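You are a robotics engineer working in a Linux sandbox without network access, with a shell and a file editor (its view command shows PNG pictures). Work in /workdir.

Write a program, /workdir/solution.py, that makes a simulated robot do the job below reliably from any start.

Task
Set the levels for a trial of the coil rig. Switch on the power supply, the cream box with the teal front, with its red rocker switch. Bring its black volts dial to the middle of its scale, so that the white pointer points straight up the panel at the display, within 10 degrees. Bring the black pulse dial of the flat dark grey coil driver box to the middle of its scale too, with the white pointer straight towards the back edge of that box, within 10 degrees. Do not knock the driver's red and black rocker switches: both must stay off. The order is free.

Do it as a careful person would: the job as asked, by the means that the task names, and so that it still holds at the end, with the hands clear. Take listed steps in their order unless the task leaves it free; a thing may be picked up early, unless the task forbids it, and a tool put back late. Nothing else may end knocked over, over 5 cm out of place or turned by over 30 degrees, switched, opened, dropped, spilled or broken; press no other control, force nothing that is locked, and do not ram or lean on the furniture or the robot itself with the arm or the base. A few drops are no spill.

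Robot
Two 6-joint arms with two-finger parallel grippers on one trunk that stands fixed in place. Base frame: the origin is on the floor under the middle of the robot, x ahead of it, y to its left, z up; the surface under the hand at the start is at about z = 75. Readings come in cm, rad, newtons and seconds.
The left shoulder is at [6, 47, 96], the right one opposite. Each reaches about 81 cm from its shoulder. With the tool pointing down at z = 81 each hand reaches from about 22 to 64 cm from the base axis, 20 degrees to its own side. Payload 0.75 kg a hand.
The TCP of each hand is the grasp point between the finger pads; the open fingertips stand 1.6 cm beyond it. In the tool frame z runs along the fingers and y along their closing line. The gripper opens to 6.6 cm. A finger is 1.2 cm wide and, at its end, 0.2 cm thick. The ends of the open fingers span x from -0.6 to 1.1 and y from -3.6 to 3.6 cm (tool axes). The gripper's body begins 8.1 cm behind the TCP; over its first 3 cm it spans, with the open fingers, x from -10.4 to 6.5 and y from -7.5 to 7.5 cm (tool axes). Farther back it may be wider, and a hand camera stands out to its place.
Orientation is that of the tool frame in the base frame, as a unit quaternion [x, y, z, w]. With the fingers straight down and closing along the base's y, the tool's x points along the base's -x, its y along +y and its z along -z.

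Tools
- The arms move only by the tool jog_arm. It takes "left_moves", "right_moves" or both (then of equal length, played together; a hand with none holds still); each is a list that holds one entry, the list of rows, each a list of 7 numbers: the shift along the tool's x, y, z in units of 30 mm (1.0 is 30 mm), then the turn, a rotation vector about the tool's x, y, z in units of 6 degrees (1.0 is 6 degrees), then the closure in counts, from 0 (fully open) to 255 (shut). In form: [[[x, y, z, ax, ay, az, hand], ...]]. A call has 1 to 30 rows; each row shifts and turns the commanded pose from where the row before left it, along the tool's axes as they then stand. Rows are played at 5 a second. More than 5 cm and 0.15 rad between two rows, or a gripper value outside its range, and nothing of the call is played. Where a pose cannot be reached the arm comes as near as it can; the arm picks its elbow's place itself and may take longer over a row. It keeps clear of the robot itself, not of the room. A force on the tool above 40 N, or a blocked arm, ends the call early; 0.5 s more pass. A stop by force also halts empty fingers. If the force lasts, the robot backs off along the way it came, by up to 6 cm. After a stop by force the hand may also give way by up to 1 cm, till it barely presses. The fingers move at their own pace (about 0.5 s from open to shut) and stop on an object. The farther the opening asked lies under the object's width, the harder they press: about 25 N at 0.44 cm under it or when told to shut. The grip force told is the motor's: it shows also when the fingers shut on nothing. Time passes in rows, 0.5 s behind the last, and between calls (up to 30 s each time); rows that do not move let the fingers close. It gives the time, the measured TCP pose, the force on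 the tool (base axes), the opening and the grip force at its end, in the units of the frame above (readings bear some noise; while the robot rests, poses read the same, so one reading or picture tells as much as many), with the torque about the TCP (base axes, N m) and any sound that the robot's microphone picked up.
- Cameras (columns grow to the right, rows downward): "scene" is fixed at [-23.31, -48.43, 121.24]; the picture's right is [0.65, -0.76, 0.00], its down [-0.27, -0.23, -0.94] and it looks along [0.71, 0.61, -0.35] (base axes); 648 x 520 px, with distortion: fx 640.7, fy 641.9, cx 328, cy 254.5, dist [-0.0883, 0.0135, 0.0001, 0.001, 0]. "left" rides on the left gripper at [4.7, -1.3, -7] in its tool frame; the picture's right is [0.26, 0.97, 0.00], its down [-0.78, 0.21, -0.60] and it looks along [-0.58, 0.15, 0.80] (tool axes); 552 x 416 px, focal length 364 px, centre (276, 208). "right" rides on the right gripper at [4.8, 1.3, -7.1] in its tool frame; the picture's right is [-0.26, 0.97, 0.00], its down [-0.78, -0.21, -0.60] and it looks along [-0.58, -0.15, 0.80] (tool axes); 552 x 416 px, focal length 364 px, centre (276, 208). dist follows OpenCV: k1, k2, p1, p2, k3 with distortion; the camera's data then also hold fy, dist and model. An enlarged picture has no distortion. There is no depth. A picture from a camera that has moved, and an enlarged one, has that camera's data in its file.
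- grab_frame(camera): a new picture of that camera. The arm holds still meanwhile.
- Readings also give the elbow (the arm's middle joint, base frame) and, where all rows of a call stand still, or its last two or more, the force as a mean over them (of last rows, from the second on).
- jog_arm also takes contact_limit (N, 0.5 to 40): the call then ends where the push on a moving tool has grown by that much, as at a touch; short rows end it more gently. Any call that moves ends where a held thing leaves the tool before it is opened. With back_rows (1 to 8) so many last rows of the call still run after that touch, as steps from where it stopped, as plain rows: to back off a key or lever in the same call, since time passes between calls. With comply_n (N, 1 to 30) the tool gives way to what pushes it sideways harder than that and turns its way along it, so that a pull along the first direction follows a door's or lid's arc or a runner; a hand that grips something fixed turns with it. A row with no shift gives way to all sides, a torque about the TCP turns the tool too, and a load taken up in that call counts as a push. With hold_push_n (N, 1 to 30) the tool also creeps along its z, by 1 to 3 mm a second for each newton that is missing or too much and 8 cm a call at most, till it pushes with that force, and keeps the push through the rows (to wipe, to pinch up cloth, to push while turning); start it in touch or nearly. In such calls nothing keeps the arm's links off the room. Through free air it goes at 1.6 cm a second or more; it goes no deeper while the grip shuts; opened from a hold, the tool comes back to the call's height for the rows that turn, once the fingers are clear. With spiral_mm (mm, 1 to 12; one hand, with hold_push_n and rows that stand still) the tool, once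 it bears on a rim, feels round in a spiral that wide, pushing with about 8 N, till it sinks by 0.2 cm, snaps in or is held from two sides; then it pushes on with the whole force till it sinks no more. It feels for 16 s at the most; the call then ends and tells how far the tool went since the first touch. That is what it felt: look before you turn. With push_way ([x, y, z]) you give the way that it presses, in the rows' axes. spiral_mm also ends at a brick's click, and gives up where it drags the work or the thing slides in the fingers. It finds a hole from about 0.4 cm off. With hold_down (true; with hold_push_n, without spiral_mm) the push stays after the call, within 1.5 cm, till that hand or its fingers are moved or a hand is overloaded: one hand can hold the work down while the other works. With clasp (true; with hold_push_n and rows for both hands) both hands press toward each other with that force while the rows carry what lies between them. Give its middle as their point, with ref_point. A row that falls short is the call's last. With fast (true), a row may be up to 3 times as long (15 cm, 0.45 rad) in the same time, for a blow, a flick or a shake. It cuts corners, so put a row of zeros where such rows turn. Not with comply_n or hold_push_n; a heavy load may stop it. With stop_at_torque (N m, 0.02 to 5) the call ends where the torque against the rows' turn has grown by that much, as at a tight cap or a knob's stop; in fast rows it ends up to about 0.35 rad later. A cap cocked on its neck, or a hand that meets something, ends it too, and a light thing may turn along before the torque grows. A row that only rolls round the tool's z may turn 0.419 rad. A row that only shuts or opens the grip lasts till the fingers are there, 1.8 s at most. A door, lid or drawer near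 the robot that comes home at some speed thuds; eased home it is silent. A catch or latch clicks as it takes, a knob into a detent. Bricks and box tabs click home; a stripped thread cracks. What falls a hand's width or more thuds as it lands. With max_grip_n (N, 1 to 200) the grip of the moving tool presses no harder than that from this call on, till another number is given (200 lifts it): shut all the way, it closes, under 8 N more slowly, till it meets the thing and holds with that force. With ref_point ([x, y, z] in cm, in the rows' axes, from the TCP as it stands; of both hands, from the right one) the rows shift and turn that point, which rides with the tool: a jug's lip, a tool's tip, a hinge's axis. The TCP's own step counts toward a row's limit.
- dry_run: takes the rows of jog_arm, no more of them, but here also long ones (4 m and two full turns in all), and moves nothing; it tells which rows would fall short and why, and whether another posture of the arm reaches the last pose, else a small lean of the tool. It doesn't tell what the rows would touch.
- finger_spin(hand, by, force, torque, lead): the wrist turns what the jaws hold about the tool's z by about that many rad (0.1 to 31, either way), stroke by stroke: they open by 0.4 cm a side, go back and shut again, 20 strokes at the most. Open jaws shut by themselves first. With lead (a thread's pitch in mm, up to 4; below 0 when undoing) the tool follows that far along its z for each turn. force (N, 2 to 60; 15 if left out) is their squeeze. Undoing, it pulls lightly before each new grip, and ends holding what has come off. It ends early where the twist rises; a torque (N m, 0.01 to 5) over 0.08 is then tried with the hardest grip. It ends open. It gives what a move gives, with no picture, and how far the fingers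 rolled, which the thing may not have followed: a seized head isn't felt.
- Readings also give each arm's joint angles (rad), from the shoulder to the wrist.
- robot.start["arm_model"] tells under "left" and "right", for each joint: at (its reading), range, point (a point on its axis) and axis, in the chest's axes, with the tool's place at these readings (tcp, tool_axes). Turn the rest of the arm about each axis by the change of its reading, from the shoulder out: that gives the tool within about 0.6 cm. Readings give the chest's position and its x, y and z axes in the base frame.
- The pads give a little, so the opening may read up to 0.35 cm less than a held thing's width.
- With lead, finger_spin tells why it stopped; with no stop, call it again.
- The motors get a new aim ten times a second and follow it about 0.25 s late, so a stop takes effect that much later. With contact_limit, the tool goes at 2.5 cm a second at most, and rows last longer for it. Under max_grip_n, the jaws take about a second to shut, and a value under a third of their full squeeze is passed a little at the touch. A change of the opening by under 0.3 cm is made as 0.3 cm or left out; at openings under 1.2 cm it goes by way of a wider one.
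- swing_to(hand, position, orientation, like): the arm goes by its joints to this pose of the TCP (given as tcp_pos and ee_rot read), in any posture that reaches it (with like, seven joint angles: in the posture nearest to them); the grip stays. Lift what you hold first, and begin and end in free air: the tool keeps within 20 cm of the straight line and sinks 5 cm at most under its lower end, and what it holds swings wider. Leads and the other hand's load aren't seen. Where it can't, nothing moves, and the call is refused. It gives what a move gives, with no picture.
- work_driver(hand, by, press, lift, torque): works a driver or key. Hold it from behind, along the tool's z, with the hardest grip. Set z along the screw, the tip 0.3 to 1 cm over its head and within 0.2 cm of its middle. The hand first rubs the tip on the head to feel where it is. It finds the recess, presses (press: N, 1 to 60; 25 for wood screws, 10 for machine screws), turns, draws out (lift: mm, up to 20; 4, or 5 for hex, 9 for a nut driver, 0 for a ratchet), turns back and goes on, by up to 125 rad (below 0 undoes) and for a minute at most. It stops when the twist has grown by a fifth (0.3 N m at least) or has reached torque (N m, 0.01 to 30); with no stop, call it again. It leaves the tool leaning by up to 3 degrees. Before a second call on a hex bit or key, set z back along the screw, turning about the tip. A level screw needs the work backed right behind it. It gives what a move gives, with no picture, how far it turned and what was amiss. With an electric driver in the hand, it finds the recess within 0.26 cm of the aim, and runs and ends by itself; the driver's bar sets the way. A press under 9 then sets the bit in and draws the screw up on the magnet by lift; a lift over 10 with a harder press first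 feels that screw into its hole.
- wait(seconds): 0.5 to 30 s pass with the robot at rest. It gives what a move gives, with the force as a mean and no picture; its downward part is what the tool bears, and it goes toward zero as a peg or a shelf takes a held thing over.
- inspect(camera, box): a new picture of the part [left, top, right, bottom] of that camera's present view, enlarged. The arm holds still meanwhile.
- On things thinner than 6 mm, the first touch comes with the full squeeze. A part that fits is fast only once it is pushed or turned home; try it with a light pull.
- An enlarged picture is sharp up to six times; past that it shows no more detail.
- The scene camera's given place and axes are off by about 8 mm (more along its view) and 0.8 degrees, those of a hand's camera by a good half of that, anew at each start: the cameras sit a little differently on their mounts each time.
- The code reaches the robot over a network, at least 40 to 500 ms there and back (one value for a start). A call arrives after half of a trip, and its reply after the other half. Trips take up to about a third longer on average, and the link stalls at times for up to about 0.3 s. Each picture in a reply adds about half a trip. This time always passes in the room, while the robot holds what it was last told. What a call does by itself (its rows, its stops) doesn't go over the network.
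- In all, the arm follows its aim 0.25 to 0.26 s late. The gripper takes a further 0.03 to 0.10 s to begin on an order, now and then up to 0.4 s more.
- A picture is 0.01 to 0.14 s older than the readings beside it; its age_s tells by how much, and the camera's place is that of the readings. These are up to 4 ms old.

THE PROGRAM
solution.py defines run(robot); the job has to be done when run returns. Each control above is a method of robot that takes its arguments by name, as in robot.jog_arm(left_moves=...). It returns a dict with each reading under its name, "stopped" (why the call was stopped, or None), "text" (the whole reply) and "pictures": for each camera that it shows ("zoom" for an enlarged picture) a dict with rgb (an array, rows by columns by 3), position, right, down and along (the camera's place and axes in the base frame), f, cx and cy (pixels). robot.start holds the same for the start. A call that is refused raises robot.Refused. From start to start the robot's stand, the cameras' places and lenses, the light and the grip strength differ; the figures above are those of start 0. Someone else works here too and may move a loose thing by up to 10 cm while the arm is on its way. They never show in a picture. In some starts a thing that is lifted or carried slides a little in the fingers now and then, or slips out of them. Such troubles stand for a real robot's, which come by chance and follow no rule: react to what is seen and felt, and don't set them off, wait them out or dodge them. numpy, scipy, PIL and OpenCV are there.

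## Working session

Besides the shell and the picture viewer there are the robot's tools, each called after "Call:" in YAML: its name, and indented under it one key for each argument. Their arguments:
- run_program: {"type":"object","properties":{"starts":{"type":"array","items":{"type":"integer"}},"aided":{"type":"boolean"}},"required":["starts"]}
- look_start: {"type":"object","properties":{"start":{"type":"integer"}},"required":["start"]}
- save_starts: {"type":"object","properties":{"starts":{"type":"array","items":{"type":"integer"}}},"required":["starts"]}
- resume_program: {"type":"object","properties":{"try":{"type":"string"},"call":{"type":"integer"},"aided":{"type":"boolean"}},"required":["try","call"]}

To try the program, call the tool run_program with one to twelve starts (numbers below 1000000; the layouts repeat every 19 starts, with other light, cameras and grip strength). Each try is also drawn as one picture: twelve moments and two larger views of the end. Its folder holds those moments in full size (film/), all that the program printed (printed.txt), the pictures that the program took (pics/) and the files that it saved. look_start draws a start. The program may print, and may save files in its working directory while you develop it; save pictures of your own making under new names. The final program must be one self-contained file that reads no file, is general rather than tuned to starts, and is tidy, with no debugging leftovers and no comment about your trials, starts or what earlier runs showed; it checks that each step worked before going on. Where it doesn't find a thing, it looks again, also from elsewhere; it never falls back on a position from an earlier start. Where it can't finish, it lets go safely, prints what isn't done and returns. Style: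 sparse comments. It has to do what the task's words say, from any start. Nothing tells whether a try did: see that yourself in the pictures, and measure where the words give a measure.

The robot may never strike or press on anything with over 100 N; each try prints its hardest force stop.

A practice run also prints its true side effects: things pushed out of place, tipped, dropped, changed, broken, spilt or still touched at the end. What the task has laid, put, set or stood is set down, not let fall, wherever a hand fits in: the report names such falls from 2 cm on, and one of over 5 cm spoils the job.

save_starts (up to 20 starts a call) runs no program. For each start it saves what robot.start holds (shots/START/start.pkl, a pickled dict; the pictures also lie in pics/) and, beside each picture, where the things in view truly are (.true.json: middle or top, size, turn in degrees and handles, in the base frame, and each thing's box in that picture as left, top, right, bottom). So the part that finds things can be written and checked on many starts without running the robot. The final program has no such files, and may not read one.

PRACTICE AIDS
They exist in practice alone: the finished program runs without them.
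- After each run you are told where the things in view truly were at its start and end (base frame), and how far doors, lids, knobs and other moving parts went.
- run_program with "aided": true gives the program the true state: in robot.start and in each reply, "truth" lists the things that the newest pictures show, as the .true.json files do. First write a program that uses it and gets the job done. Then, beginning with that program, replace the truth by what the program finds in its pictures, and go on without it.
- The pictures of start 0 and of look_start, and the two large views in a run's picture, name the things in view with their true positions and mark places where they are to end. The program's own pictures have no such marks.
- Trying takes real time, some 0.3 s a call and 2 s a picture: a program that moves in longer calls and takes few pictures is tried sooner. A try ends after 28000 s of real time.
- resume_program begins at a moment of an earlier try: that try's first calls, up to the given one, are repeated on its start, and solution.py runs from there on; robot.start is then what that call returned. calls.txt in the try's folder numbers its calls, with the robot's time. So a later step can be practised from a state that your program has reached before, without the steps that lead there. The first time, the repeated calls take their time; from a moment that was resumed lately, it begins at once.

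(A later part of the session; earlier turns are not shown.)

```bash
cd /workdir; d=$(ls -dt runs/*/ | head -1); echo $d; cat $d/dbg.txt | cut -c1-190
```

```text
runs/004_start2/
   0.0 calibrated right [ 0.46 -0.27 -0.09]
   3.4   follow 2 r 5 [ 32. -18. 102.] err [-0.09 -0.02 -0.07] [-0.1 -0.1 -0.1] F [0.5, 0.9, -2.8] q [48  6 90  0 84 48]
   3.4  locate 3 [ 50.39 -24.19  79.81] [-1.6 -1.4  1.6] q 0.93 like 0.85 ptr -59.9 true -60.0 [49.4, -24.0, 79.6]
   9.3   follow 4 r 9 [ 50.34 -23.86  92.05] err [ 0.03 -0.15 -0.13] [-0.1  0.4  0. ] F [-4.8, -4.2, -2.0] q [28 31 71 -2 77 27]
   9.3  locate 5 [ 49.72 -24.47  79.38] [-1.9 -0.6  1.8] q 0.98 like 0.85 ptr -60.0 true -60.0 [49.4, -24.0, 79.6]
  11.9   follow 6 r 3 [ 49.89 -24.24  86.13] err [ 0.    0.2  -0.11] [-0.2 -0.1  0.3] F [-5.9, -4.0, -2.5] q [28 34 78 -2 68 27]
  11.9  locate 7 [ 49.63 -24.24  79.42] [-1.7 -0.5  2.1] q 0.99 like 0.87 ptr -59.6 true -60.0 [49.4, -24.0, 79.6]
  14.3   follow 8 r 5 [ 49.79 -24.16  86.18] err [-0.14 -0.07 -0.32] [ 0.   0.4 -0.2] F [6.2, 3.7, 0.0] q [28 34 78 -2 68 57]
  14.3  locate 9 [ 49.6  -24.26  79.38] [-1.6 -0.6  2.1] q 0.96 like 0.86 ptr -59.6 true -60.0 [49.4, -24.0, 79.6]
  17.7   follow 10 r 10 [ 49.74 -23.93  86.12] err [0.19 0.08 0.16] [ 0.  -0.4  0.5] F [11.5, 6.3, 1.2] q [28 34 78 -2 68 -3]
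  17.7  locate 11 [ 49.64 -24.22  79.41] [-1.8 -0.6  2.1] q 0.86 like 0.88 ptr -59.7 true -60.0 [49.4, -24.0, 79.6]
  24.5   follow 12 r 3 [ 49.81 -23.94  84.16] err [-0.06  0.01  0.14] [-0.1  0.1 -0. ] F [9.7, 5.9, 0.6] q [29 36 79 -2 66 -2]
  26.3   follow 13 r 4 [ 49.83 -24.02  81.66] err [-0.   -0.06 -0.06] [-0.1 -0.  -0. ] F [-1.8, -1.3, -1.1] q [28 38 80 -2 62 -2]
  27.5   opening 14 0.0 -> 2.65 [ 49.76 -23.97  81.61] F [-0.6, 0.0, -0.3]
  31.6    TEXT 15 ['heard: click']
  31.6   follow 15 r 15 [ 49.79 -24.31  81.63] err [-0.06  0.02 -0.01] [ 0.2 -0.2  0. ] F [-10.7, -3.7, -0.7] q [28 38 81 -2 61 57]
  32.8   opening 16 4.2 -> 4.15 [ 49.77 -24.34  81.63] F [-4.0, -1.8, 0.1]
  34.7   follow 17 r 5 [ 49.74 -24.18  86.13] err [-0.04  0.06 -0.43] [-0.5  0.3  0.1] F [4.0, 2.8, 0.1] q [28 35 78 -2 68 57]
  36.0   opening 18 6.6 -> 6.6 [ 49.71 -24.14  85.71] F [6.9, 3.7, -2.0]
  38.0   follow 19 r 5 [ 49.77 -24.05  86.13] err [0.25 0.08 0.14] [ 0.3 -0.3  0.2] F [9.9, 4.3, -1.7] q [28 34 78 -2 68 27]
  38.0  locate 20 [ 49.68 -24.33  79.42] [-1.8 -0.5  2.5] q 0.98 like 0.86 ptr -0.7 true -0.1 [49.4, -24.1, 79.6]
  40.0   follow 21 r 3 [ 49.81 -23.87  93.66] err [-0.15 -0.2  -0.01] [-0.4 -0.   0.1] F [6.2, 3.1, 0.8] q [29 30 71 -2 80 26]
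  42.6   follow 22 r 8 [ 33. -28. 101.] err [-0.01  0.07  0.32] [ 0.3 -0.7  0.1] F [3.7, 3.6, 2.2] q [ 35  -5 105   0  80  35]
  42.6 calibrated left [-0.06 -0.3  -0.21]
  45.5   follow 24 l 6 [32.  8. 96.] err [ 0.05  0.11 -0.22] [0.6 0.1 0.1] F [0.2, -1.4, 0.1] q [ 68  16  94 -32  62  81]
  45.5  locate 25 [50.96  6.54 79.25] [-0.4  2.4  1.4] q 0.99 like 0.90 ptr -98.1 true -100.0 [51.5, 5.6, 80.5]
  48.9   follow 26 l 6 [40.99  6.34 86.19] err [-0.04  0.01  0.08] [-0.1  0.1 -0.1] F [-4.5, 11.1, 0.7] q [ 65  34  95 -69  50 114]
  48.9  locate 27 [51.82  7.17 79.89] [-0.2  1.7  2.7] q 0.99 like 0.93 ptr -100.0 true -100.0 [51.5, 5.6, 80.5]
  51.7   follow 28 l 3 [46.18  6.92 83.41] err [-0.01  0.07 -0.05] [0.  0.4 0.2] F [-3.4, 6.9, 0.4] q [ 59  41  88 -72  48 113]
  51.7  locate 29 [51.94  6.96 80.09] [-0.4  1.6  2.8] q 1.00 like 0.93 ptr -99.7 true -100.0 [51.5, 5.6, 80.5]
  54.3   follow 30 l 5 [46.35  5.09 83.21] err [-0.   -0.06 -0.18] [ 0.1 -0.   0.1] F [5.8, -11.3, -1.7] q [ 63  55  64 -64  71  79]
  54.3  locate 31 [51.56  6.86 79.77] [-0.4  2.5  2.4] q 1.00 like 0.91 ptr -99.9 true -100.0 [51.5, 5.6, 80.5]
  57.8   follow 32 l 9 [45.91  7.86 83.15] err [-0.01  0.04 -0.27] [0.1 0.3 0.3] F [2.4, -3.4, -5.6] q [ 56  37 101 -95  35 151]
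  57.8  locate 33 [52.41  7.08 80.4 ] [-0.5  0.7  3.1] q 1.00 like 0.93 ptr -100.2 true -100.0 [51.5, 5.6, 80.5]
  59.9   follow 34 l 1 [46.64  8.   83.6 ] err [-0.05  0.05 -0.02] [ 0.3  0.  -0.2] F [4.8, -5.2, -4.3] q [ 56  37 100 -97  36 152]
  59.9  locate 35 [52.4   7.08 80.42] [-0.6  0.7  3.2] q 1.00 like 0.94 ptr -99.8 true -100.0 [51.5, 5.6, 80.5]
  62.0   follow 36 l 3 [48.27  7.67 82.53] err [ 0.01 -0.07  0.6 ] [-0.2 -0.3 -0. ] F [-1.7, 0.9, -1.1] q [ 54  39  97 -97  35 151]
  63.1   follow 37 l 1 [48.27  7.67 82.53] err [-0.03  0.   -0.09] [0.1 0.2 0.1] F [-4.1, 4.4, -0.2] q [ 54  40  97 -97  35 152]
  64.9   follow 38 l 4 [50.32  7.25 81.17] err [ 0.14 -0.1   0.1 ] [-0.5  0.  -0.2] F [2.7, -2.2, 0.4] q [ 52  44  92 -98  33 151]
  66.1   follow 39 l 1 [50.32  7.25 81.17] err [-0.01  0.31 -0.18] [0.4 0.3 0.5] F [-2.1, 3.6, 1.2] q [ 52  44  92 -97  34 150]
  67.3   follow 40 l 1 [50.32  7.25 81.17] err [-0.   -0.22  0.14] [-0.3 -0.1 -0.3] F [3.3, -3.6, -0.5] q [ 53  44  92 -98  34 151]
  68.5   follow 41 l 1 [50.32  7.25 81.17] err [-0.11  0.1  -0.13] [0.3 0.2 0. ] F [1.7, -2.8, -1.6] q [ 53  44  93 -98  34 151]
  69.7   opening 42 0.0 -> 2.53 [50.15  7.13 81.17] F [0.4, -2.3, -0.6]
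  73.3    TEXT 43 ['heard: click']
  73.3   follow 43 l 13 [49.54  6.41 80.54] err [-0.06  0.02  0.14] [-0.4  0.4  0.5] F [-6.7, 9.3, 3.0] q [ 59  58  63 -64  67  78]
  74.3   opening 44 4.2 -> 4.22 [49.62  6.5  80.73] F [0.6, -3.3, 2.0]
  76.3   follow 45 l 5 [46.01  5.03 82.97] err [ 0.02  0.46 -1.12] [1.1 0.5 0.4] F [-3.8, 10.0, -1.7] q [ 63  56  65 -63  70  79]
  77.7   follow 46 l 2 [46.01  5.03 82.97] err [ 0.05 -0.2   0.12] [-0.2 -0.  -0.2] F [5.3, -8.0, -4.4] q [ 63  54  65 -63  70  79]
  78.9   opening 47 6.6 -> 6.6 [46.06  4.84 83.1 ] F [3.5, -5.5, -3.6]
  80.9   follow 48 l 5 [45.97  6.65 83.38] err [ 0.02 -0.02  0.06] [ 0.2  0.1 -0. ] F [4.8, -8.0, -3.5] q [ 59  41  88 -71  47 112]
  80.9  locate 49 [51.91  7.04 80.07] [-0.4  1.6  2.5] q 1.00 like 0.93 ptr -50.9 true -50.9 [51.5, 5.7, 80.5]
  83.4   follow 50 l 5 [46.32  5.16 83.17] err [0.01 0.08 0.59] [-0.4 -0.   0.3] F [-0.4, 2.6, -0.3] q [ 63  54  65 -64  71  79]
  83.4  locate 51 [51.54  6.96 79.76] [-0.4  2.5  2.1] q 0.99 like 0.93 ptr -50.8 true -50.9 [51.5, 5.7, 80.5]
  86.9   follow 52 l 9 [45.88  8.01 83.12] err [ 0.04  0.05 -0.24] [ 0.1  0.3 -0.2] F [1.5, 0.6, -3.1] q [ 56  36 102 -97  34 153]
  86.9  locate 53 [52.41  7.12 80.42] [-0.6  0.7  2.8] q 1.00 like 0.93 ptr -51.0 true -50.9 [51.5, 5.7, 80.5]
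  88.8   follow 54 l 1 [46.64  8.1  83.61] err [ 0.04 -0.1   0.23] [-0.2 -0.2  0.1] F [1.8, -2.7, -1.3] q [ 56  36 101 -98  36 154]
  88.8  locate 55 [52.4   7.15 80.42] [-0.6  0.7  2.8] q 1.00 like 0.94 ptr -51.1 true -50.9 [51.5, 5.7, 80.5]
  91.1   follow 56 l 3 [48.27  7.78 82.52] err [-0.03 -0.13  0.24] [-0.1  0.  -0.2] F [-0.9, -1.9, -0.4] q [ 54  39  98 -99  34 153]
  92.9   follow 57 l 4 [50.33  7.34 81.17] err [ 0.    0.19 -0.08] [0.3 0.  0.1] F [-4.1, 6.2, 2.1] q [ 52  43  93 -99  34 152]
  94.1   follow 58 l 1 [50.33  7.34 81.17] err [ 0.13 -0.07  0.2 ] [-0.4 -0.   0.3] F [1.2, -1.6, 0.5] q [ 52  43  92 -99  33 152]
  95.3   follow 59 l 1 [50.33  7.34 81.17] err [-0.08  0.04 -0.12] [ 0.1  0.2 -0.2] F [2.4, -4.2, 0.0] q [ 52  43  93 -99  33 152]
  96.5   opening 60 0.0 -> 2.62 [50.18  7.14 81.15] F [1.7, -0.6, 0.1]
 100.2    TEXT 61 ['heard: click']
 100.2   follow 61 l 13 [49.52  6.51 80.53] err [-0.09  0.03  0.  ] [-0.1  0.2  0.2] F [-2.9, 2.2, 2.2] q [ 59  58  63 -65  67  78]
 101.5   opening 62 4.2 -> 4.22 [49.5   6.55 80.58] F [1.6, -5.9, 1.5]
 103.5   follow 63 l 5 [45.98  5.13 82.94] err [-0.    0.41 -1.16] [1.  0.6 0.4] F [7.2, -17.5, -5.2] q [ 63  56  66 -63  70  78]
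 105.0   follow 64 l 2 [45.98  5.13 82.94] err [ 0.1  -0.08  0.11] [-0.1 -0.1  0.1] F [7.5, -16.6, -5.5] q [ 63  54  65 -63  70  78]
 106.2   opening 65 6.6 -> 6.6 [46.06  5.09 82.97] F [3.9, -5.8, -4.4]
 108.2   follow 66 l 5 [45.94  6.78 83.37] err [0.   0.   0.23] [-0.   0.3 -0.1] F [1.9, -3.5, -3.2] q [ 59  41  89 -71  47 112]
 108.2  locate 67 [51.9   7.06 80.09] [-0.4  1.5  2.4] q 0.99 like 0.93 ptr -1.0 true -0.6 [51.5, 5.7, 80.5]
 110.6   follow 68 l 3 [40.22  6.61 88.07] err [ 0.02 -0.03  0.24] [-0.2 -0.3  0.1] F [3.3, -3.5, -2.8] q [ 66  32  95 -69  54 114]
 113.8   follow 69 l 11 [ 33.  28. 101.] err [-0.07  0.14  0.29] [-1.   0.2 -0.2] F [-3.2, 1.8, -3.6] q [ 34  -5 105   1  80  34]
```

```bash
cd /workdir; cat dev/p1.py
```

```text
"""Set the coil rig's pulse and volts dials to mid-scale and switch on its supply.

Each box is located by fitting a model of its panel to a hand camera's picture, and
each camera is referred to the fingertips that it sees. Lengths are in cm. A panel's
frame has its origin under the dial: u to the right, v up the lettering, w out of it.
"""
from collections import namedtuple

import cv2
import numpy as np
from numpy.linalg import inv, norm
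from scipy.ndimage import gaussian_filter1d
from scipy.spatial.transform import Rotation


class Trouble(Exception):
    """A step did not work."""


# ---------------------------------------------------------------- geometry

def rot(vector):
    return Rotation.from_rotvec(vector).as_matrix()


def frame(axes=np.eye(3), origin=(0, 0, 0)):
    pose = np.eye(4)
    pose[:3, :3], pose[:3, 3] = axes, origin
    return pose


def shift(*offset):
    return frame(origin=offset)


def turn(axis, degrees):
    return frame(Rotation.from_euler(axis, degrees, degrees=True).as_matrix())


def apply(pose, points):
    return np.asarray(points) @ pose[:3, :3].T + pose[:3, 3]


def gap(a, b):
    """Shift and rotation vector that lead from pose a to pose b."""
    return np.r_[b[:3, 3] - a[:3, 3], Rotation.from_matrix(b[:3, :3] @ a[:3, :3].T).as_rotvec()]


def moved(pose, by):
    return frame(rot(by[3:]) @ pose[:3, :3], pose[:3, 3] + by[:3])


def blend(a, b, share):
    return moved(a, gap(a, b) * share)


# ---------------------------------------------------------------- shapes of the things

# A convex solid. Its outline is fitted if the colour around it is given. Later parts hide earlier ones.
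Part = namedtuple("Part", "corners colour around", defaults=[None])
Device = namedtuple("Device", "name parts upright rocker lean stroke search_pitch search_z")

BLACK, GLASS, KNOB, SLATE = (25, 25, 25), (6, 8, 6), (42, 42, 42), (50, 52, 54)
GREY, STEEL, CREAM, BENCH = (75, 82, 88), (140, 138, 138), (215, 210, 195), (205, 170, 140)
TEAL, RED = (60, 100, 105), (200, 55, 45)
KNOB_HEIGHT = 1.75
ROCKER_OFF, ROCKER_ON = 8, -8
FINGERTIP = np.array([0.25, 0.0, 1.8])


def slab(u0, u1, v0, v1, *heights):
    return np.array([(u, v, w) for w in heights for u in (u0, u1) for v in (v0, v1)], float)


def drum(u, v, *rings):
    a = np.linspace(0, 2 * np.pi, 32, endpoint=False)
    return np.vstack([np.c_[u + r * np.cos(a), v + r * np.sin(a), np.full(32, w)] for r, w in rings])


def rocker(u, v, tilt=ROCKER_OFF):
    top = apply(shift(u, v, 0.2) @ turn("x", tilt), slab(-0.67, 0.67, -1.22, 1.22, 0.62))
    return np.vstack([top, top * [1, 1, 0] + [0, 0, 0.2]])


def rocker_rim(u, v):
    return slab(u - 1.01, u + 1.01, v - 1.56, v + 1.56, 0, 0.08)


def knob():
    return drum(0, 0, (1.39, 0), (1.39, 0.2), (1.11, KNOB_HEIGHT))


def fingers(opening):
    """Both fingers in the tool frame: straight-edged ends, and roots that only hide things."""
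    def section(side, back):
        return [(x, side * (opening / 2 + y), FINGERTIP[2] - back)
                for x in (0.74 + 0.2 * back, -0.255 - 0.356 * back)
                for y in (0.098 * back, 0.18 + 0.441 * back)]
    return [Part(np.array(section(side, near) + section(side, far)), BLACK, around)
            for near, far, around in ((0, 3.5, BENCH), (3.3, 6.4, None)) for side in (-1, 1)]


SUPPLY = Device(
    name="power supply",
    parts=[
        Part(slab(-6.4, 5.6, -5.0, 7.0, -0.1), CREAM),
        Part(slab(-6.09, 5.29, -4.78, 6.69, 0), TEAL, CREAM),
        Part(slab(-5.1, 4.3, 2.79, 5.61, 0, 0.15), STEEL, TEAL),
        Part(slab(-4.85, 4.05, 3.05, 5.36, 0.11), GLASS, STEEL),
        Part(rocker_rim(-4.5, -2.5), BLACK, TEAL),
        Part(rocker(-4.5, -2.5), RED),
        Part(knob(), KNOB, TEAL),
        Part(drum(2.4, -3.5, (0.7, 0), (0.6, 3.2)), RED),
        Part(drum(4.3, -3.5, (0.7, 0), (0.6, 3.2)), BLACK),
    ],
    upright=frame(np.array([[0, 0, -1], [-1, 0, 0], [0, 1, 0]])),
    rocker=(-4.5, -2.5, 0.8), lean=35, stroke=(-22, 30), search_pitch=60, search_z=96)

DRIVER = Device(
    name="coil driver",
    parts=[
        Part(np.vstack([slab(-14, 4, -4.6, 8.6, -4.5), slab(-14, 4, -4, 8.6, 0)]), BENCH),
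        Part(np.vstack([slab(-12.68, 2.68, -3.08, 7.28, 0), slab(-12.68, 2.68, -3.4, 7.6, -0.32, -3.93),
                        slab(-13, 3, -3.08, 7.28, -0.32, -3.93)]), GREY, BENCH),
        Part(slab(-9.33, -1.08, 4.38, 7.13, 0, 0.12), STEEL, GREY),
        Part(slab(-9.09, -1.33, 4.53, 6.86, 0.12), SLATE, STEEL),
        Part(slab(-8.8, -1.6, 4.78, 6.66, 0.03), GLASS, SLATE),
        Part(rocker_rim(-11.2, -0.9), BLACK, GREY),
        Part(rocker(-11.2, -0.9), RED),
        Part(rocker_rim(-7.8, -0.9), BLACK, GREY),
        Part(rocker(-7.8, -0.9), SLATE),
        Part(knob(), KNOB, GREY),
        Part(drum(1.0, 5.7, (0.94, 0), (0.94, 0.6), (0.77, 3.2)), KNOB, GREY),
        Part(drum(-11.4, 5.9, (0.75, 0), (0.6, 4.2)), BLACK),
    ],
    upright=frame(np.array([[0, 1, 0], [-1, 0, 0], [0, 0, 1]])),
    rocker=(-11.2, -0.9, 0.8), lean=0, stroke=(-35, 35), search_pitch=90, search_z=102)


# ---------------------------------------------------------------- seeing

def camera_pose(picture):
    axes = np.array([picture["right"], picture["down"], picture["along"]]).T
    return frame(Rotation.from_matrix(axes).as_matrix(), picture["position"])


def hull(points):
    return cv2.convexHull(np.round(points).astype(np.int32))


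class View:
    """One picture. The poses in its methods are those of a thing in the camera's frame."""

    def __init__(self, picture):
        self.rgb = picture["rgb"].astype(np.float32)
        self.focal = picture["f"]
        self.centre = np.array([picture["cx"], picture["cy"]]) - 0.5
        self.hidden = np.zeros(self.rgb.shape[:2], np.uint8)

    def pixels(self, points):
        return points[..., :2] / np.maximum(points[..., 2:], 0.3) * self.focal + self.centre

    def sample(self, image, at, outside=0):
        grid = at.reshape(-1, at.shape[-2], 2).astype(np.float32)
        values = cv2.remap(image, grid, None, cv2.INTER_LINEAR, borderValue=outside)
        return values.reshape(at.shape[:-1] + image.shape[2:])

    def visible(self, at):
        return self.sample(self.hidden, at, 255) == 0

    def hide(self, parts, pose):
        for part in parts:
            cv2.fillConvexPoly(self.hidden, hull(self.pixels(apply(pose, part.corners))), 255)
        self.hidden = cv2.dilate(self.hidden, np.ones((5, 5)))

    def likeness(self, parts, poses, blur):
        """Correlation of the picture with the parts' colours, for poses near one another."""
        eye = inv(poses[len(poses) // 2])[:3, 3]
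        flat = [eye[:2] + (p.corners[:, :2] - eye[:2]) * eye[2] / np.maximum(eye[2] - p.corners[:, 2:], 2)
                for p in parts]
        low, high = np.maximum(flat[0].min(0), -20), np.minimum(flat[0].max(0), 20)
        cell, fine = 0.35, 7
        cols, rows = np.maximum((high - low) / cell, 2).astype(int)
        canvas = np.zeros((rows * fine, cols * fine, 4), np.float32)
        for part, corners in zip(parts, flat):
            cv2.fillConvexPoly(canvas, hull((corners - low) * fine / cell - 0.5), (*part.colour, 1))
        canvas = cv2.resize(canvas, (cols, rows), interpolation=cv2.INTER_AREA)
        v, u = np.nonzero(canvas[..., 3] > 0.99)
        if len(u) < 100:
            return np.zeros(len(poses))
        points = np.c_[(np.c_[u, v] + 0.5) * cell + low, np.zeros(len(u))].astype(np.float32)
        poses = np.float32(poses)
        at = self.pixels(points @ poses[:, :3, :3].transpose(0, 2, 1) + poses[:, None, :3, 3])
        weight = np.float32(self.visible(at))[:, None]
        count = weight.sum(2, keepdims=True) + 1e-3
        seen = self.sample(np.sqrt(cv2.GaussianBlur(self.rgb, (0, 0), blur)), at)
        model = np.sqrt(canvas[v, u, :3])

        def covariance(a, b):
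            return (weight @ (a * b) - (weight @ a) * (weight @ b) / count).sum((1, 2))
        spread = np.sqrt(np.abs(covariance(seen, seen) * covariance(model, model)) + 1)
        return covariance(seen, model) / spread * (count.ravel() > 0.2 * len(u))

    def climb(self, parts, pose, cm, degrees, rng):
        """Cross-entropy search round a rough pose for the greatest likeness."""
        mean, spread = np.zeros(6), np.diag(np.repeat([cm, np.radians(degrees)], 3) ** 2)
        for blur in [0.3] * 5 + [0.12] * 7:
            tries = rng.multivariate_normal(mean, spread, 160)
            tries[80] = mean
            poses = np.tile(pose, (len(tries), 1, 1))
            poses[:, :3, :3] = rot(tries[:, 3:]) @ pose[:3, :3]
            poses[:, :3, 3] += tries[:, :3]
            score = self.likeness(parts, poses, max(1.0, blur * self.focal / norm(pose[:3, 3])))
            best = tries[np.argsort(score)[-20:]]
            mean, spread = best.mean(0), 0.7 * np.cov(best.T) + 0.3 * spread
        return moved(pose, mean)

    def outlines(self, parts, pose, spacing=4):
        """Visible points of the parts' outlines, their normals in the picture and the colour step there."""
        cover, found = self.hidden.copy(), []
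        for part in reversed(parts):
            at = self.pixels(apply(pose, part.corners))
            if part.around is not None:
                ring = cv2.convexHull(at.astype(np.float32), returnPoints=False).ravel()
                sides = at[np.roll(ring, -1)] - at[ring]
                lengths = norm(sides, axis=1) + 1e-6
                ends = np.cumsum(lengths)
                along = np.linspace(0, ends[-1], int(np.clip(ends[-1] / spacing, 4, 2000)), endpoint=False)
                k = np.searchsorted(ends, along)
                rest = ((ends[k] - along) / lengths[k])[:, None]
                points = part.corners[ring[k]] * rest + part.corners[np.roll(ring, -1)[k]] * (1 - rest)
                normals = sides[k][:, ::-1] * [1, -1] / lengths[k, None]
                spots = self.pixels(apply(pose, points))
                clear = sum(self.sample(cover, spots + d * normals, 255) > 0 for d in (-2, 2)) == 0
                step = np.subtract(part.around, part.colour)
                found.append(np.c_[points, normals, np.tile(step / norm(step), (len(k), 1))][clear])
            cv2.fillConvexPoly(cover, hull(at), 255)
        return np.split(np.vstack(found), [3, 5], axis=1)

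    def edges(self, spots, normals, steps, reach):
        """Offset along each normal, and strength, of the edge with the expected colour step."""
        offsets = np.arange(-reach - 3, reach + 3.1, 0.5)
        at = spots[:, None] + offsets[:, None] * normals[:, None]
        across = (normals[:, ::-1] * [1, -1])[:, None]
        colours = sum(self.sample(self.rgb, at + d * across) for d in (-1.5, 0, 1.5)) / 3
        slope = 2 * gaussian_filter1d((colours * steps[:, None]).sum(2), 1.6, order=1, mode="nearest")
        usable = (gaussian_filter1d(1.0 - self.visible(at), 2) < 0.03) & (np.abs(offsets) <= reach)
        peaks = slope * (usable & (slope > 0) & (slope > np.roll(slope, 1, 1)) & (slope >= np.roll(slope, -1, 1)))
        k = np.clip(np.argmax(peaks * np.exp(-(offsets / reach) ** 2), 1), 1, len(offsets) - 2)
        i = np.arange(len(k))
        a, b, c = slope[i, k - 1], slope[i, k], slope[i, k + 1]
        return offsets[k] + np.clip(0.25 * (a - c) / np.minimum(a - 2 * b + c, -1e-6), -1, 1), peaks[i, k]

    def fit(self, parts, pose, reaches=(8, 6, 4, 3, 2), cm=3.0, degrees=12.0):
        """Snap the outlines to the picture's edges. Gives the pose and the share of them that match."""
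        first, prior = pose, np.repeat([cm, np.radians(degrees)], 3) ** -2.0 * 4
        for reach in reaches:
            points, normals, steps = self.outlines(parts, pose)
            if len(points) < 60:
                return pose, 0.0
            spots = self.pixels(apply(pose, points))
            offsets, strength = self.edges(spots, normals, steps, reach)
            goal = (spots * normals).sum(1) + offsets
            for _ in range(5):
                p = apply(pose, points)
                miss = goal - (self.pixels(p) * normals).sum(1)
                pull = np.c_[normals, -(normals * p[:, :2]).sum(1) / p[:, 2]] * self.focal / p[:, 2:]
                jac = np.c_[pull, np.cross(p - pose[:3, 3], pull)]
                weight = (strength > 1.5) * np.minimum(strength / 8, 1) / (1 + (miss / max(reach / 4, 0.6)) ** 2)
                pose = moved(pose, np.linalg.solve((jac.T * weight) @ jac + np.diag(prior),
                                                   (jac.T * weight) @ miss - prior * gap(first, pose)))
        return pose, np.mean((strength > 1.5) & (np.abs(miss) < 1.2))

    def guesses(self, device, base):
        """Likely poses of a device that has its red rocker in view; base is the base frame's pose."""
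        r, g, b = cv2.GaussianBlur(self.rgb, (0, 0), 1).transpose(2, 0, 1)
        red = np.uint8((r > 1.55 * g) & (r > 1.55 * b) & (r > 60) & (self.hidden == 0))
        _, _, stats, centres = cv2.connectedComponentsWithStats(cv2.morphologyEx(red, cv2.MORPH_OPEN, np.ones((4, 4))))
        ranked = []
        for k in np.argsort(-stats[1:, cv2.CC_STAT_AREA])[:8] + 1:
            ray = np.r_[(centres[k] - self.centre) / self.focal, 1]
            for yaw in range(-45, 46, 15):
                axes = (base @ turn("z", yaw) @ device.upright)[:3, :3]
                if axes[:, 2] @ ray > -0.25:
                    continue
                poses = [frame(axes, ray * depth) @ turn("z", roll) @ shift(*np.negative(device.rocker))
                         for depth in np.geomspace(12, 60, 21) for roll in (-5, 0, 5)]
                score = self.likeness(device.parts, poses, 3.0)
                ranked.append((score.max(), poses[score.argmax()]))
        return [pose for score, pose in sorted(ranked, key=lambda x: -x[0])[:3] if score > 0.3]

    def pointer(self, pose):
        """The white pointer's angle, clockwise from the panel's v, or None if it is not plain to see."""
        angles = np.radians(np.arange(-180, 180, 0.5))
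        out = np.c_[np.sin(angles), np.cos(angles), 0 * angles][:, None, None]
        side = np.c_[np.cos(angles), -np.sin(angles), 0 * angles][:, None, None]
        points = out * np.linspace(0.2, 0.9, 12)[:, None] + side * np.arange(-0.4, 0.41, 0.02)[:, None, None]
        at = self.pixels(apply(pose, points + [0, 0, KNOB_HEIGHT]))
        grey = self.sample(self.rgb.min(2), at)
        ridge = grey[:, 10:-10] - np.maximum(grey[:, :-20], grey[:, 20:])
        score = np.sqrt(np.maximum(ridge, 0)).mean(2)
        k, j = np.unravel_index(score.argmax(), score.shape)
        if score[k, j] < 6 or not self.visible(at[k, j + 10]).all():
            return None
        stripe = grey[k, j:j + 21]
        stripe = np.maximum(stripe - (stripe.max(0) + stripe.min(0)) / 2, 0)
        middle = np.arange(21) @ stripe / (stripe.sum(0) + 1e-6) * 0.02
        return np.degrees(angles[k] + np.polyfit(np.linspace(0.2, 0.9, 12), middle, 1)[0])
```

```bash
cd /workdir; cat dev/p2.py; cat dev/e3.py; cat dev/dbg.py; ls runs
```

```text
# ---------------------------------------------------------------- moving

JOINTS = [0, 1, 3, 4, 5, 6]
# How far each joint's aim has to lead it to overcome its friction.
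FRICTION_LEAD = np.radians([0.2, 1.0, 0.5, 0.3, 0.25, 0.2])
OPEN, SHUT = 6.6, 0.0
DOWN = turn("y", 180)


def pitched(degrees):
    return turn("y", degrees - 90) @ DOWN


def line(a, b, cm=2.5, degrees=6.0):
    way = gap(a, b)
    count = int(max(norm(way[:3]) / cm, np.degrees(norm(way[3:])) / degrees)) + 1
    return [blend(a, b, (k + 1) / count) for k in range(count)]


class Hand:
    """An arm with its gripper and camera. Its poses are tool poses as the motors read them."""

    def __init__(self, robot, side):
        self.robot, self.side = robot, side
        self.sign = 1 if side == "left" else -1
        self.rng = np.random.default_rng(0)
        self.opening = OPEN
        self.note(robot.start)
        model = robot.start["arm_model"][side]
        chest = frame(np.array(robot.start["chest axes"]).T, robot.start["chest position"])
        self.zero = np.array(model["at"])[JOINTS]
        self.limits = np.array(model["range"])[JOINTS]
        self.pivots = apply(chest, model["point"])[JOINTS]
        self.axes = np.array(model["axis"])[JOINTS] @ chest[:3, :3].T
        self.zero_pose = self.pose
        self.mount = None
        self.read_mount = inv(camera_pose(robot.start["pictures"][side])) @ self.pose

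    def note(self, reply):
        side = self.side
        self.pose = frame(Rotation.from_quat(reply[side + "_ee_rot"]).as_matrix(), reply[side + "_tcp_pos"])
        self.joints = np.array(reply[side + "_joint angles"])[JOINTS]
        self.width = reply[side + "_width"]

    def forward(self, joints):
        chain, axes, pivots = np.eye(4), [], []
        for axis, pivot, angle in zip(self.axes, self.pivots, joints - self.zero):
            axes.append(chain[:3, :3] @ axis)
            pivots.append(apply(chain, pivot))
            chain = chain @ shift(*pivot) @ frame(rot(axis * angle)) @ shift(*-pivot)
        pose = chain @ self.zero_pose
        return pose, np.c_[np.cross(axes, pose[:3, 3] - pivots), axes].T

    def solve(self, path):
        """Joint angles along a path that starts where the arm is."""
        joints, solved = self.joints, []
        for goal in path:
            for _ in range(30):
                pose, jac = self.forward(joints)
                step = np.linalg.lstsq(jac, gap(pose, goal), rcond=None)[0]
                joints = joints + step / max(1, np.abs(step).max() / 0.2)
                if np.abs(step).max() < 1e-4:
                    break
            else:
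                raise Trouble(f"it is out of the {self.side} arm's reach")
            if (joints < self.limits[:, 0]).any() or (joints > self.limits[:, 1]).any():
                raise Trouble(f"it is beyond the {self.side} arm's joint range")
            solved.append(joints)
        return solved

    def play(self, aims, **options):
        """Jog through aims of which the first stands for the present command."""
        closure = float(np.clip(255 * (1 - self.opening / OPEN), 0, 255))
        rows = []
        for a, b in zip(aims, aims[1:]):
            steps = [a] + line(a, b, 4.5, 8.0)
            for c, d in zip(steps, steps[1:]):
                way = gap(np.eye(4), inv(c) @ d)
                rows.append([*(way[:3] / 3).tolist(), *(np.degrees(way[3:]) / 6).tolist(), closure])
        for k in range(0, len(rows), 30):
            reply = self.robot.jog_arm(**{self.side + "_moves": [rows[k:k + 30]]}, **options)
            self.note(reply)
            if reply["stopped"]:
                raise Trouble(f"the {self.side} arm was stopped: {reply['stopped']}")
        return reply

    def follow(self, path):
        """Go along a path, leading each joint by its friction and easing that off at the end."""
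        aims, mark, lead = [self.forward(self.joints)[0]], self.joints, np.zeros(6)
        for joints in self.solve(path):
            going = np.abs(joints - mark) > np.radians(0.08)
            lead = np.where(going, np.sign(joints - mark) * FRICTION_LEAD, lead)
            mark = np.where(going, joints, mark)
            aims.append(self.forward(joints + lead)[0])
        return self.play(aims + [aims[-1], self.forward(joints)[0]])

    def go(self, goal, within=0.6, cm=2.5):
        for _ in range(4):
            self.follow(line(self.pose, goal, cm))
            if norm(gap(self.pose, goal)[:3]) < within:
                return
        if norm(gap(self.pose, goal)[:3]) > within + 0.3:
            raise Trouble(f"the {self.side} hand does not get to its place")

    def set_opening(self, opening):
        self.opening = opening
        self.play([self.pose] * 3)

    def park(self):
        self.go(shift(33, 28 * self.sign, 101) @ DOWN, within=1.5)

    def picture(self):
        return self.robot.grab_frame(camera=self.side)["pictures"][self.side]

    def calibrate(self):
        """Find where the camera truly sits from the outline of the open fingers."""
        for attempt in range(4):
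            if attempt:
                self.go(shift(30, (32 - 6 * attempt) * self.sign, 97) @ pitched(105), within=1.5)
            view = View(self.picture())
            starts = [shift(*self.rng.normal(0, 0.5, 3)) @ self.read_mount for _ in range(16)]
            fits = [view.fit(fingers(self.width), s, (30, 24, 16, 10, 6, 4, 3, 2), 1.0, 0.5) for s in starts]
            mount, match = max(fits, key=lambda fit: fit[1])
            if match > 0.8:
                self.mount = mount
                return
        raise Trouble(f"the {self.side} camera does not show its fingertips")

    def look(self):
        """A new view, and the base frame's pose in it as the motors have it."""
        picture = self.picture()
        view = View(picture)
        view.hide(fingers(self.width), self.mount)
        return view, self.mount @ inv(camera_pose(picture) @ self.read_mount)


# ---------------------------------------------------------------- working a panel

GOOD_MATCH = 0.75
DIAL_TOLERANCE = 3.0
PINCH = np.array([0.25, 0.0, 1.0])
ROUND_KNOB = 4.2


def facing(lean):
    """Tool axes, in a panel's frame, that point at it and lean down it by so many degrees."""
    return turn("x", -lean) @ frame(np.array([[0, -1, 0], [-1, 0, 0], [0, 0, -1]]))


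class Panel:
    """A device's panel as one hand sees it."""

    def __init__(self, hand, device):
        self.hand, self.device = hand, device
        self.pose = self.view = self.in_view = None

    def locate(self):
        """Take a picture and find the panel in it, first where it was and then anywhere."""
        view, base = self.hand.look()
        parts, rng = self.device.parts, self.hand.rng

        def starts():
            if self.pose is not None:
                yield base @ self.pose
                for cm, degrees in ((0.3, 1.5), (0.6, 3), (1, 4)):
                    yield view.climb(parts, base @ self.pose, cm, degrees, rng)
            for guess in view.guesses(self.device, base):
                yield view.climb(parts, guess, 1, 4, rng)

        best, best_match = None, GOOD_MATCH
        for start in starts():
            pose, match = view.fit(parts, start)
            up = (inv(base) @ pose @ inv(self.device.upright))[2, 2]
            if match > best_match and up > 0.95 and view.likeness(parts, pose[None], 2.0)[0] > 0.55:
                best, best_match = pose, match
            if best_match > 0.88:
                break
        if best is None:
            return False
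        self.pose, self.view, self.in_view = inv(base) @ best, view, best
        return True

    def search(self):
        hand, device = self.hand, self.device
        first = 8 if device.lean else 18
        for x, aside, up in ((32, 0, 0), (32, -8, 0), (32, 8, 0), (38, 0, 4), (27, 0, 4), (35, -16, 4), (35, 16, 4)):
            place = shift(x, (first + aside) * hand.sign, device.search_z + up)
            hand.go(place @ pitched(device.search_pitch), within=1.5)
            if self.locate():
                return
        raise Trouble(f"the {device.name} was not found")

    def hover(self, place, within=0.6):
        """Bring the tool to a place given in the panel's frame and see the panel from there."""
        for _ in range(3):
            self.hand.go(self.pose @ place, within)
            if not self.locate():
                break
            off = gap(self.hand.pose, self.pose @ place)
            if norm(off[:3]) < within + 0.4 and norm(off[3:]) < np.radians(3):
                return
        raise Trouble(f"the {self.device.name} was lost from sight")

    def grip_place(self, roll=0.0, back=0.0):
        lean = np.radians(self.device.lean)
        height = 0.45 + 0.5 * np.sin(lean) + (FINGERTIP[2] - PINCH[2]) * np.cos(lean)
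        return turn("z", -roll) @ shift(0, 0, height) @ facing(self.device.lean) @ shift(*-PINCH) @ shift(0, 0, -back)

    def approach(self):
        if self.pose is None:
            self.search()
            self.hover(self.grip_place(back=10), within=1.0)

    def read_dial(self):
        for back in (4.5, 6, 8):
            self.hover(self.grip_place(back=back))
            angle = self.view.pointer(self.in_view)
            if angle is not None:
                return angle
        raise Trouble(f"the pointer on the {self.device.name} cannot be read")

    def twist(self, by):
        """Pinch the knob and turn it clockwise by so many degrees, or as far as one stroke goes."""
        hand = self.hand
        low, high = self.device.stroke
        by = np.clip(by, low - high, high - low)
        begin = -low / (high - low) * -by if by > 0 else high / (high - low) * -by
        end = begin + by
        # The motors' error changes with the posture, so the panel is sighted at both ends of the stroke.
        self.hover(self.grip_place(end, 4.5))
        at_end = self.pose
        self.hover(self.grip_place(begin, 4.5))
        at_begin = self.pose
        if norm(gap(at_begin, at_end)[:3]) > 2.0:
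            return
        hand.opening = ROUND_KNOB
        hand.go(at_begin @ self.grip_place(begin, 2.5), within=0.3, cm=1.0)
        hand.go(at_begin @ self.grip_place(begin), within=0.15, cm=0.8)
        hand.set_opening(SHUT)
        if 1.8 < hand.width < 3.1:
            shares = np.linspace(0, 1, int(abs(by) / 4) + 2)[1:]
            hand.follow([blend(at_begin, at_end, s) @ self.grip_place(begin + by * s) for s in shares])
            self.pose = at_end
        else:
            end = begin
        hand.set_opening(ROUND_KNOB)
        hand.go(self.pose @ self.grip_place(end, 4.5), within=1.0, cm=1.0)
        hand.set_opening(OPEN)

    def centre_dial(self):
        self.approach()
        for _ in range(7):
            angle = self.read_dial()
            if abs(angle) < DIAL_TOLERANCE:
                return
            strokes = np.ceil(abs(angle) / np.ptp(self.device.stroke))
            self.twist(-angle / strokes)
        if abs(self.read_dial()) > 8:
            raise Trouble("the dial does not stay in the middle")

    def withdraw(self):
        self.hand.go(self.pose @ self.grip_place(back=12), within=1.5)


def run(robot):
    left, right = Hand(robot, "left"), Hand(robot, "right")
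    right.calibrate()
    d = Panel(right, DRIVER); d.centre_dial(); d.withdraw(); right.park()
    left.calibrate()
    s = Panel(left, SUPPLY); s.centre_dial(); s.withdraw(); left.park()


import pickle as _pk, sys as _sys
np.set_printoptions(precision=2, suppress=True, linewidth=200)
_F = open('dbg.txt', 'w'); _LOG = []; _S = {'t': 0, 'truth': {}}
def dbg(*a): print(f"{_S['t']:6.1f}", *a, file=_F, flush=True)
class Spy:
    def __init__(s, r): s.r = r; s.start = r.start; s.Refused = r.Refused; s.n = 0
    def __getattr__(s, name):
        def call(**kw):
            o = getattr(s.r, name)(**kw); s.n += 1; _S['t'] = o.get('clock', _S['t']); _S['last'] = o
            for t in o.get('truth') or []: _S['truth'][t['name']] = t
            extra = [l for l in o['text'].split('\n') if not l.startswith(('clock', 'left_', 'right_', 'chest', 'taken', 'left joints allow', 'right joints allow'))]
            if extra and name != 'inspect': dbg('   TEXT', s.n, extra)
            if o.get('pictures'): _LOG.append(dict(n=s.n, pic=list(o['pictures'].values())[0]))
            return o
        return call
def _wrap(cls, name, after):
    f = getattr(cls, name)
    def g(self, *a, **k):
        o = f(self, *a, **k); after(self, o, *a, **k); return o
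    setattr(cls, name, g)
def _fol(h, o, path, **k):
    e = gap(path[-1], h.pose); dbg('  follow', h.robot.n, h.side[0], len(path), path[-1][:3, 3], 'err', e[:3], np.degrees(e[3:]).round(1), 'F', o[h.side + '_contact_force'], 'q', np.degrees(h.joints).round().astype(int))
def _loc(p, ok):
    if not ok: dbg(' LOCATE FAILED', p.hand.robot.n, p.device.name); _LOG[-1].update(dev=p.device.name, ok=False, mount=p.hand.mount, width=p.hand.width, read_mount=p.hand.read_mount, prev=p.pose); return
    _LOG[-1].update(dev=p.device.name, ok=True, T=p.in_view, mount=p.hand.mount, width=p.hand.width, read_mount=p.hand.read_mount, pose=p.pose)
    a = p.view.pointer(p.in_view); tr = _S['truth'].get('volts dial' if p.device.lean else 'pulse dial', {})
    dbg(' locate', p.hand.robot.n, p.pose[:3, 3], np.degrees(gap(p.device.upright, p.pose)[3:]).round(1), 'q %.2f' % p.view.fit(p.device.parts, p.in_view, (2,))[1], 'like %.2f' % p.view.likeness(p.device.parts, p.in_view[None], 2.0)[0], 'ptr', a and round(a, 1), 'true', tr.get('now'), tr.get('pivot'))
_wrap(Hand, 'follow', _fol); _wrap(Panel, 'locate', _loc)
_wrap(Hand, 'set_opening', lambda h, o, w: dbg('  opening', h.robot.n, w, '->', h.width, h.pose[:3, 3], 'F', _S['last'][h.side + '_contact_force']))
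_wrap(Hand, 'calibrate', lambda h, o: dbg('calibrated', h.side, gap(h.read_mount, h.mount)[:3]))
_run = run
def run(robot):
    try: _run(Spy(robot))
    finally: _pk.dump(_LOG, open('log.pkl', 'wb'))
002_start2
003_start0
003_start4
003_start5
003_start7
004_start2
```

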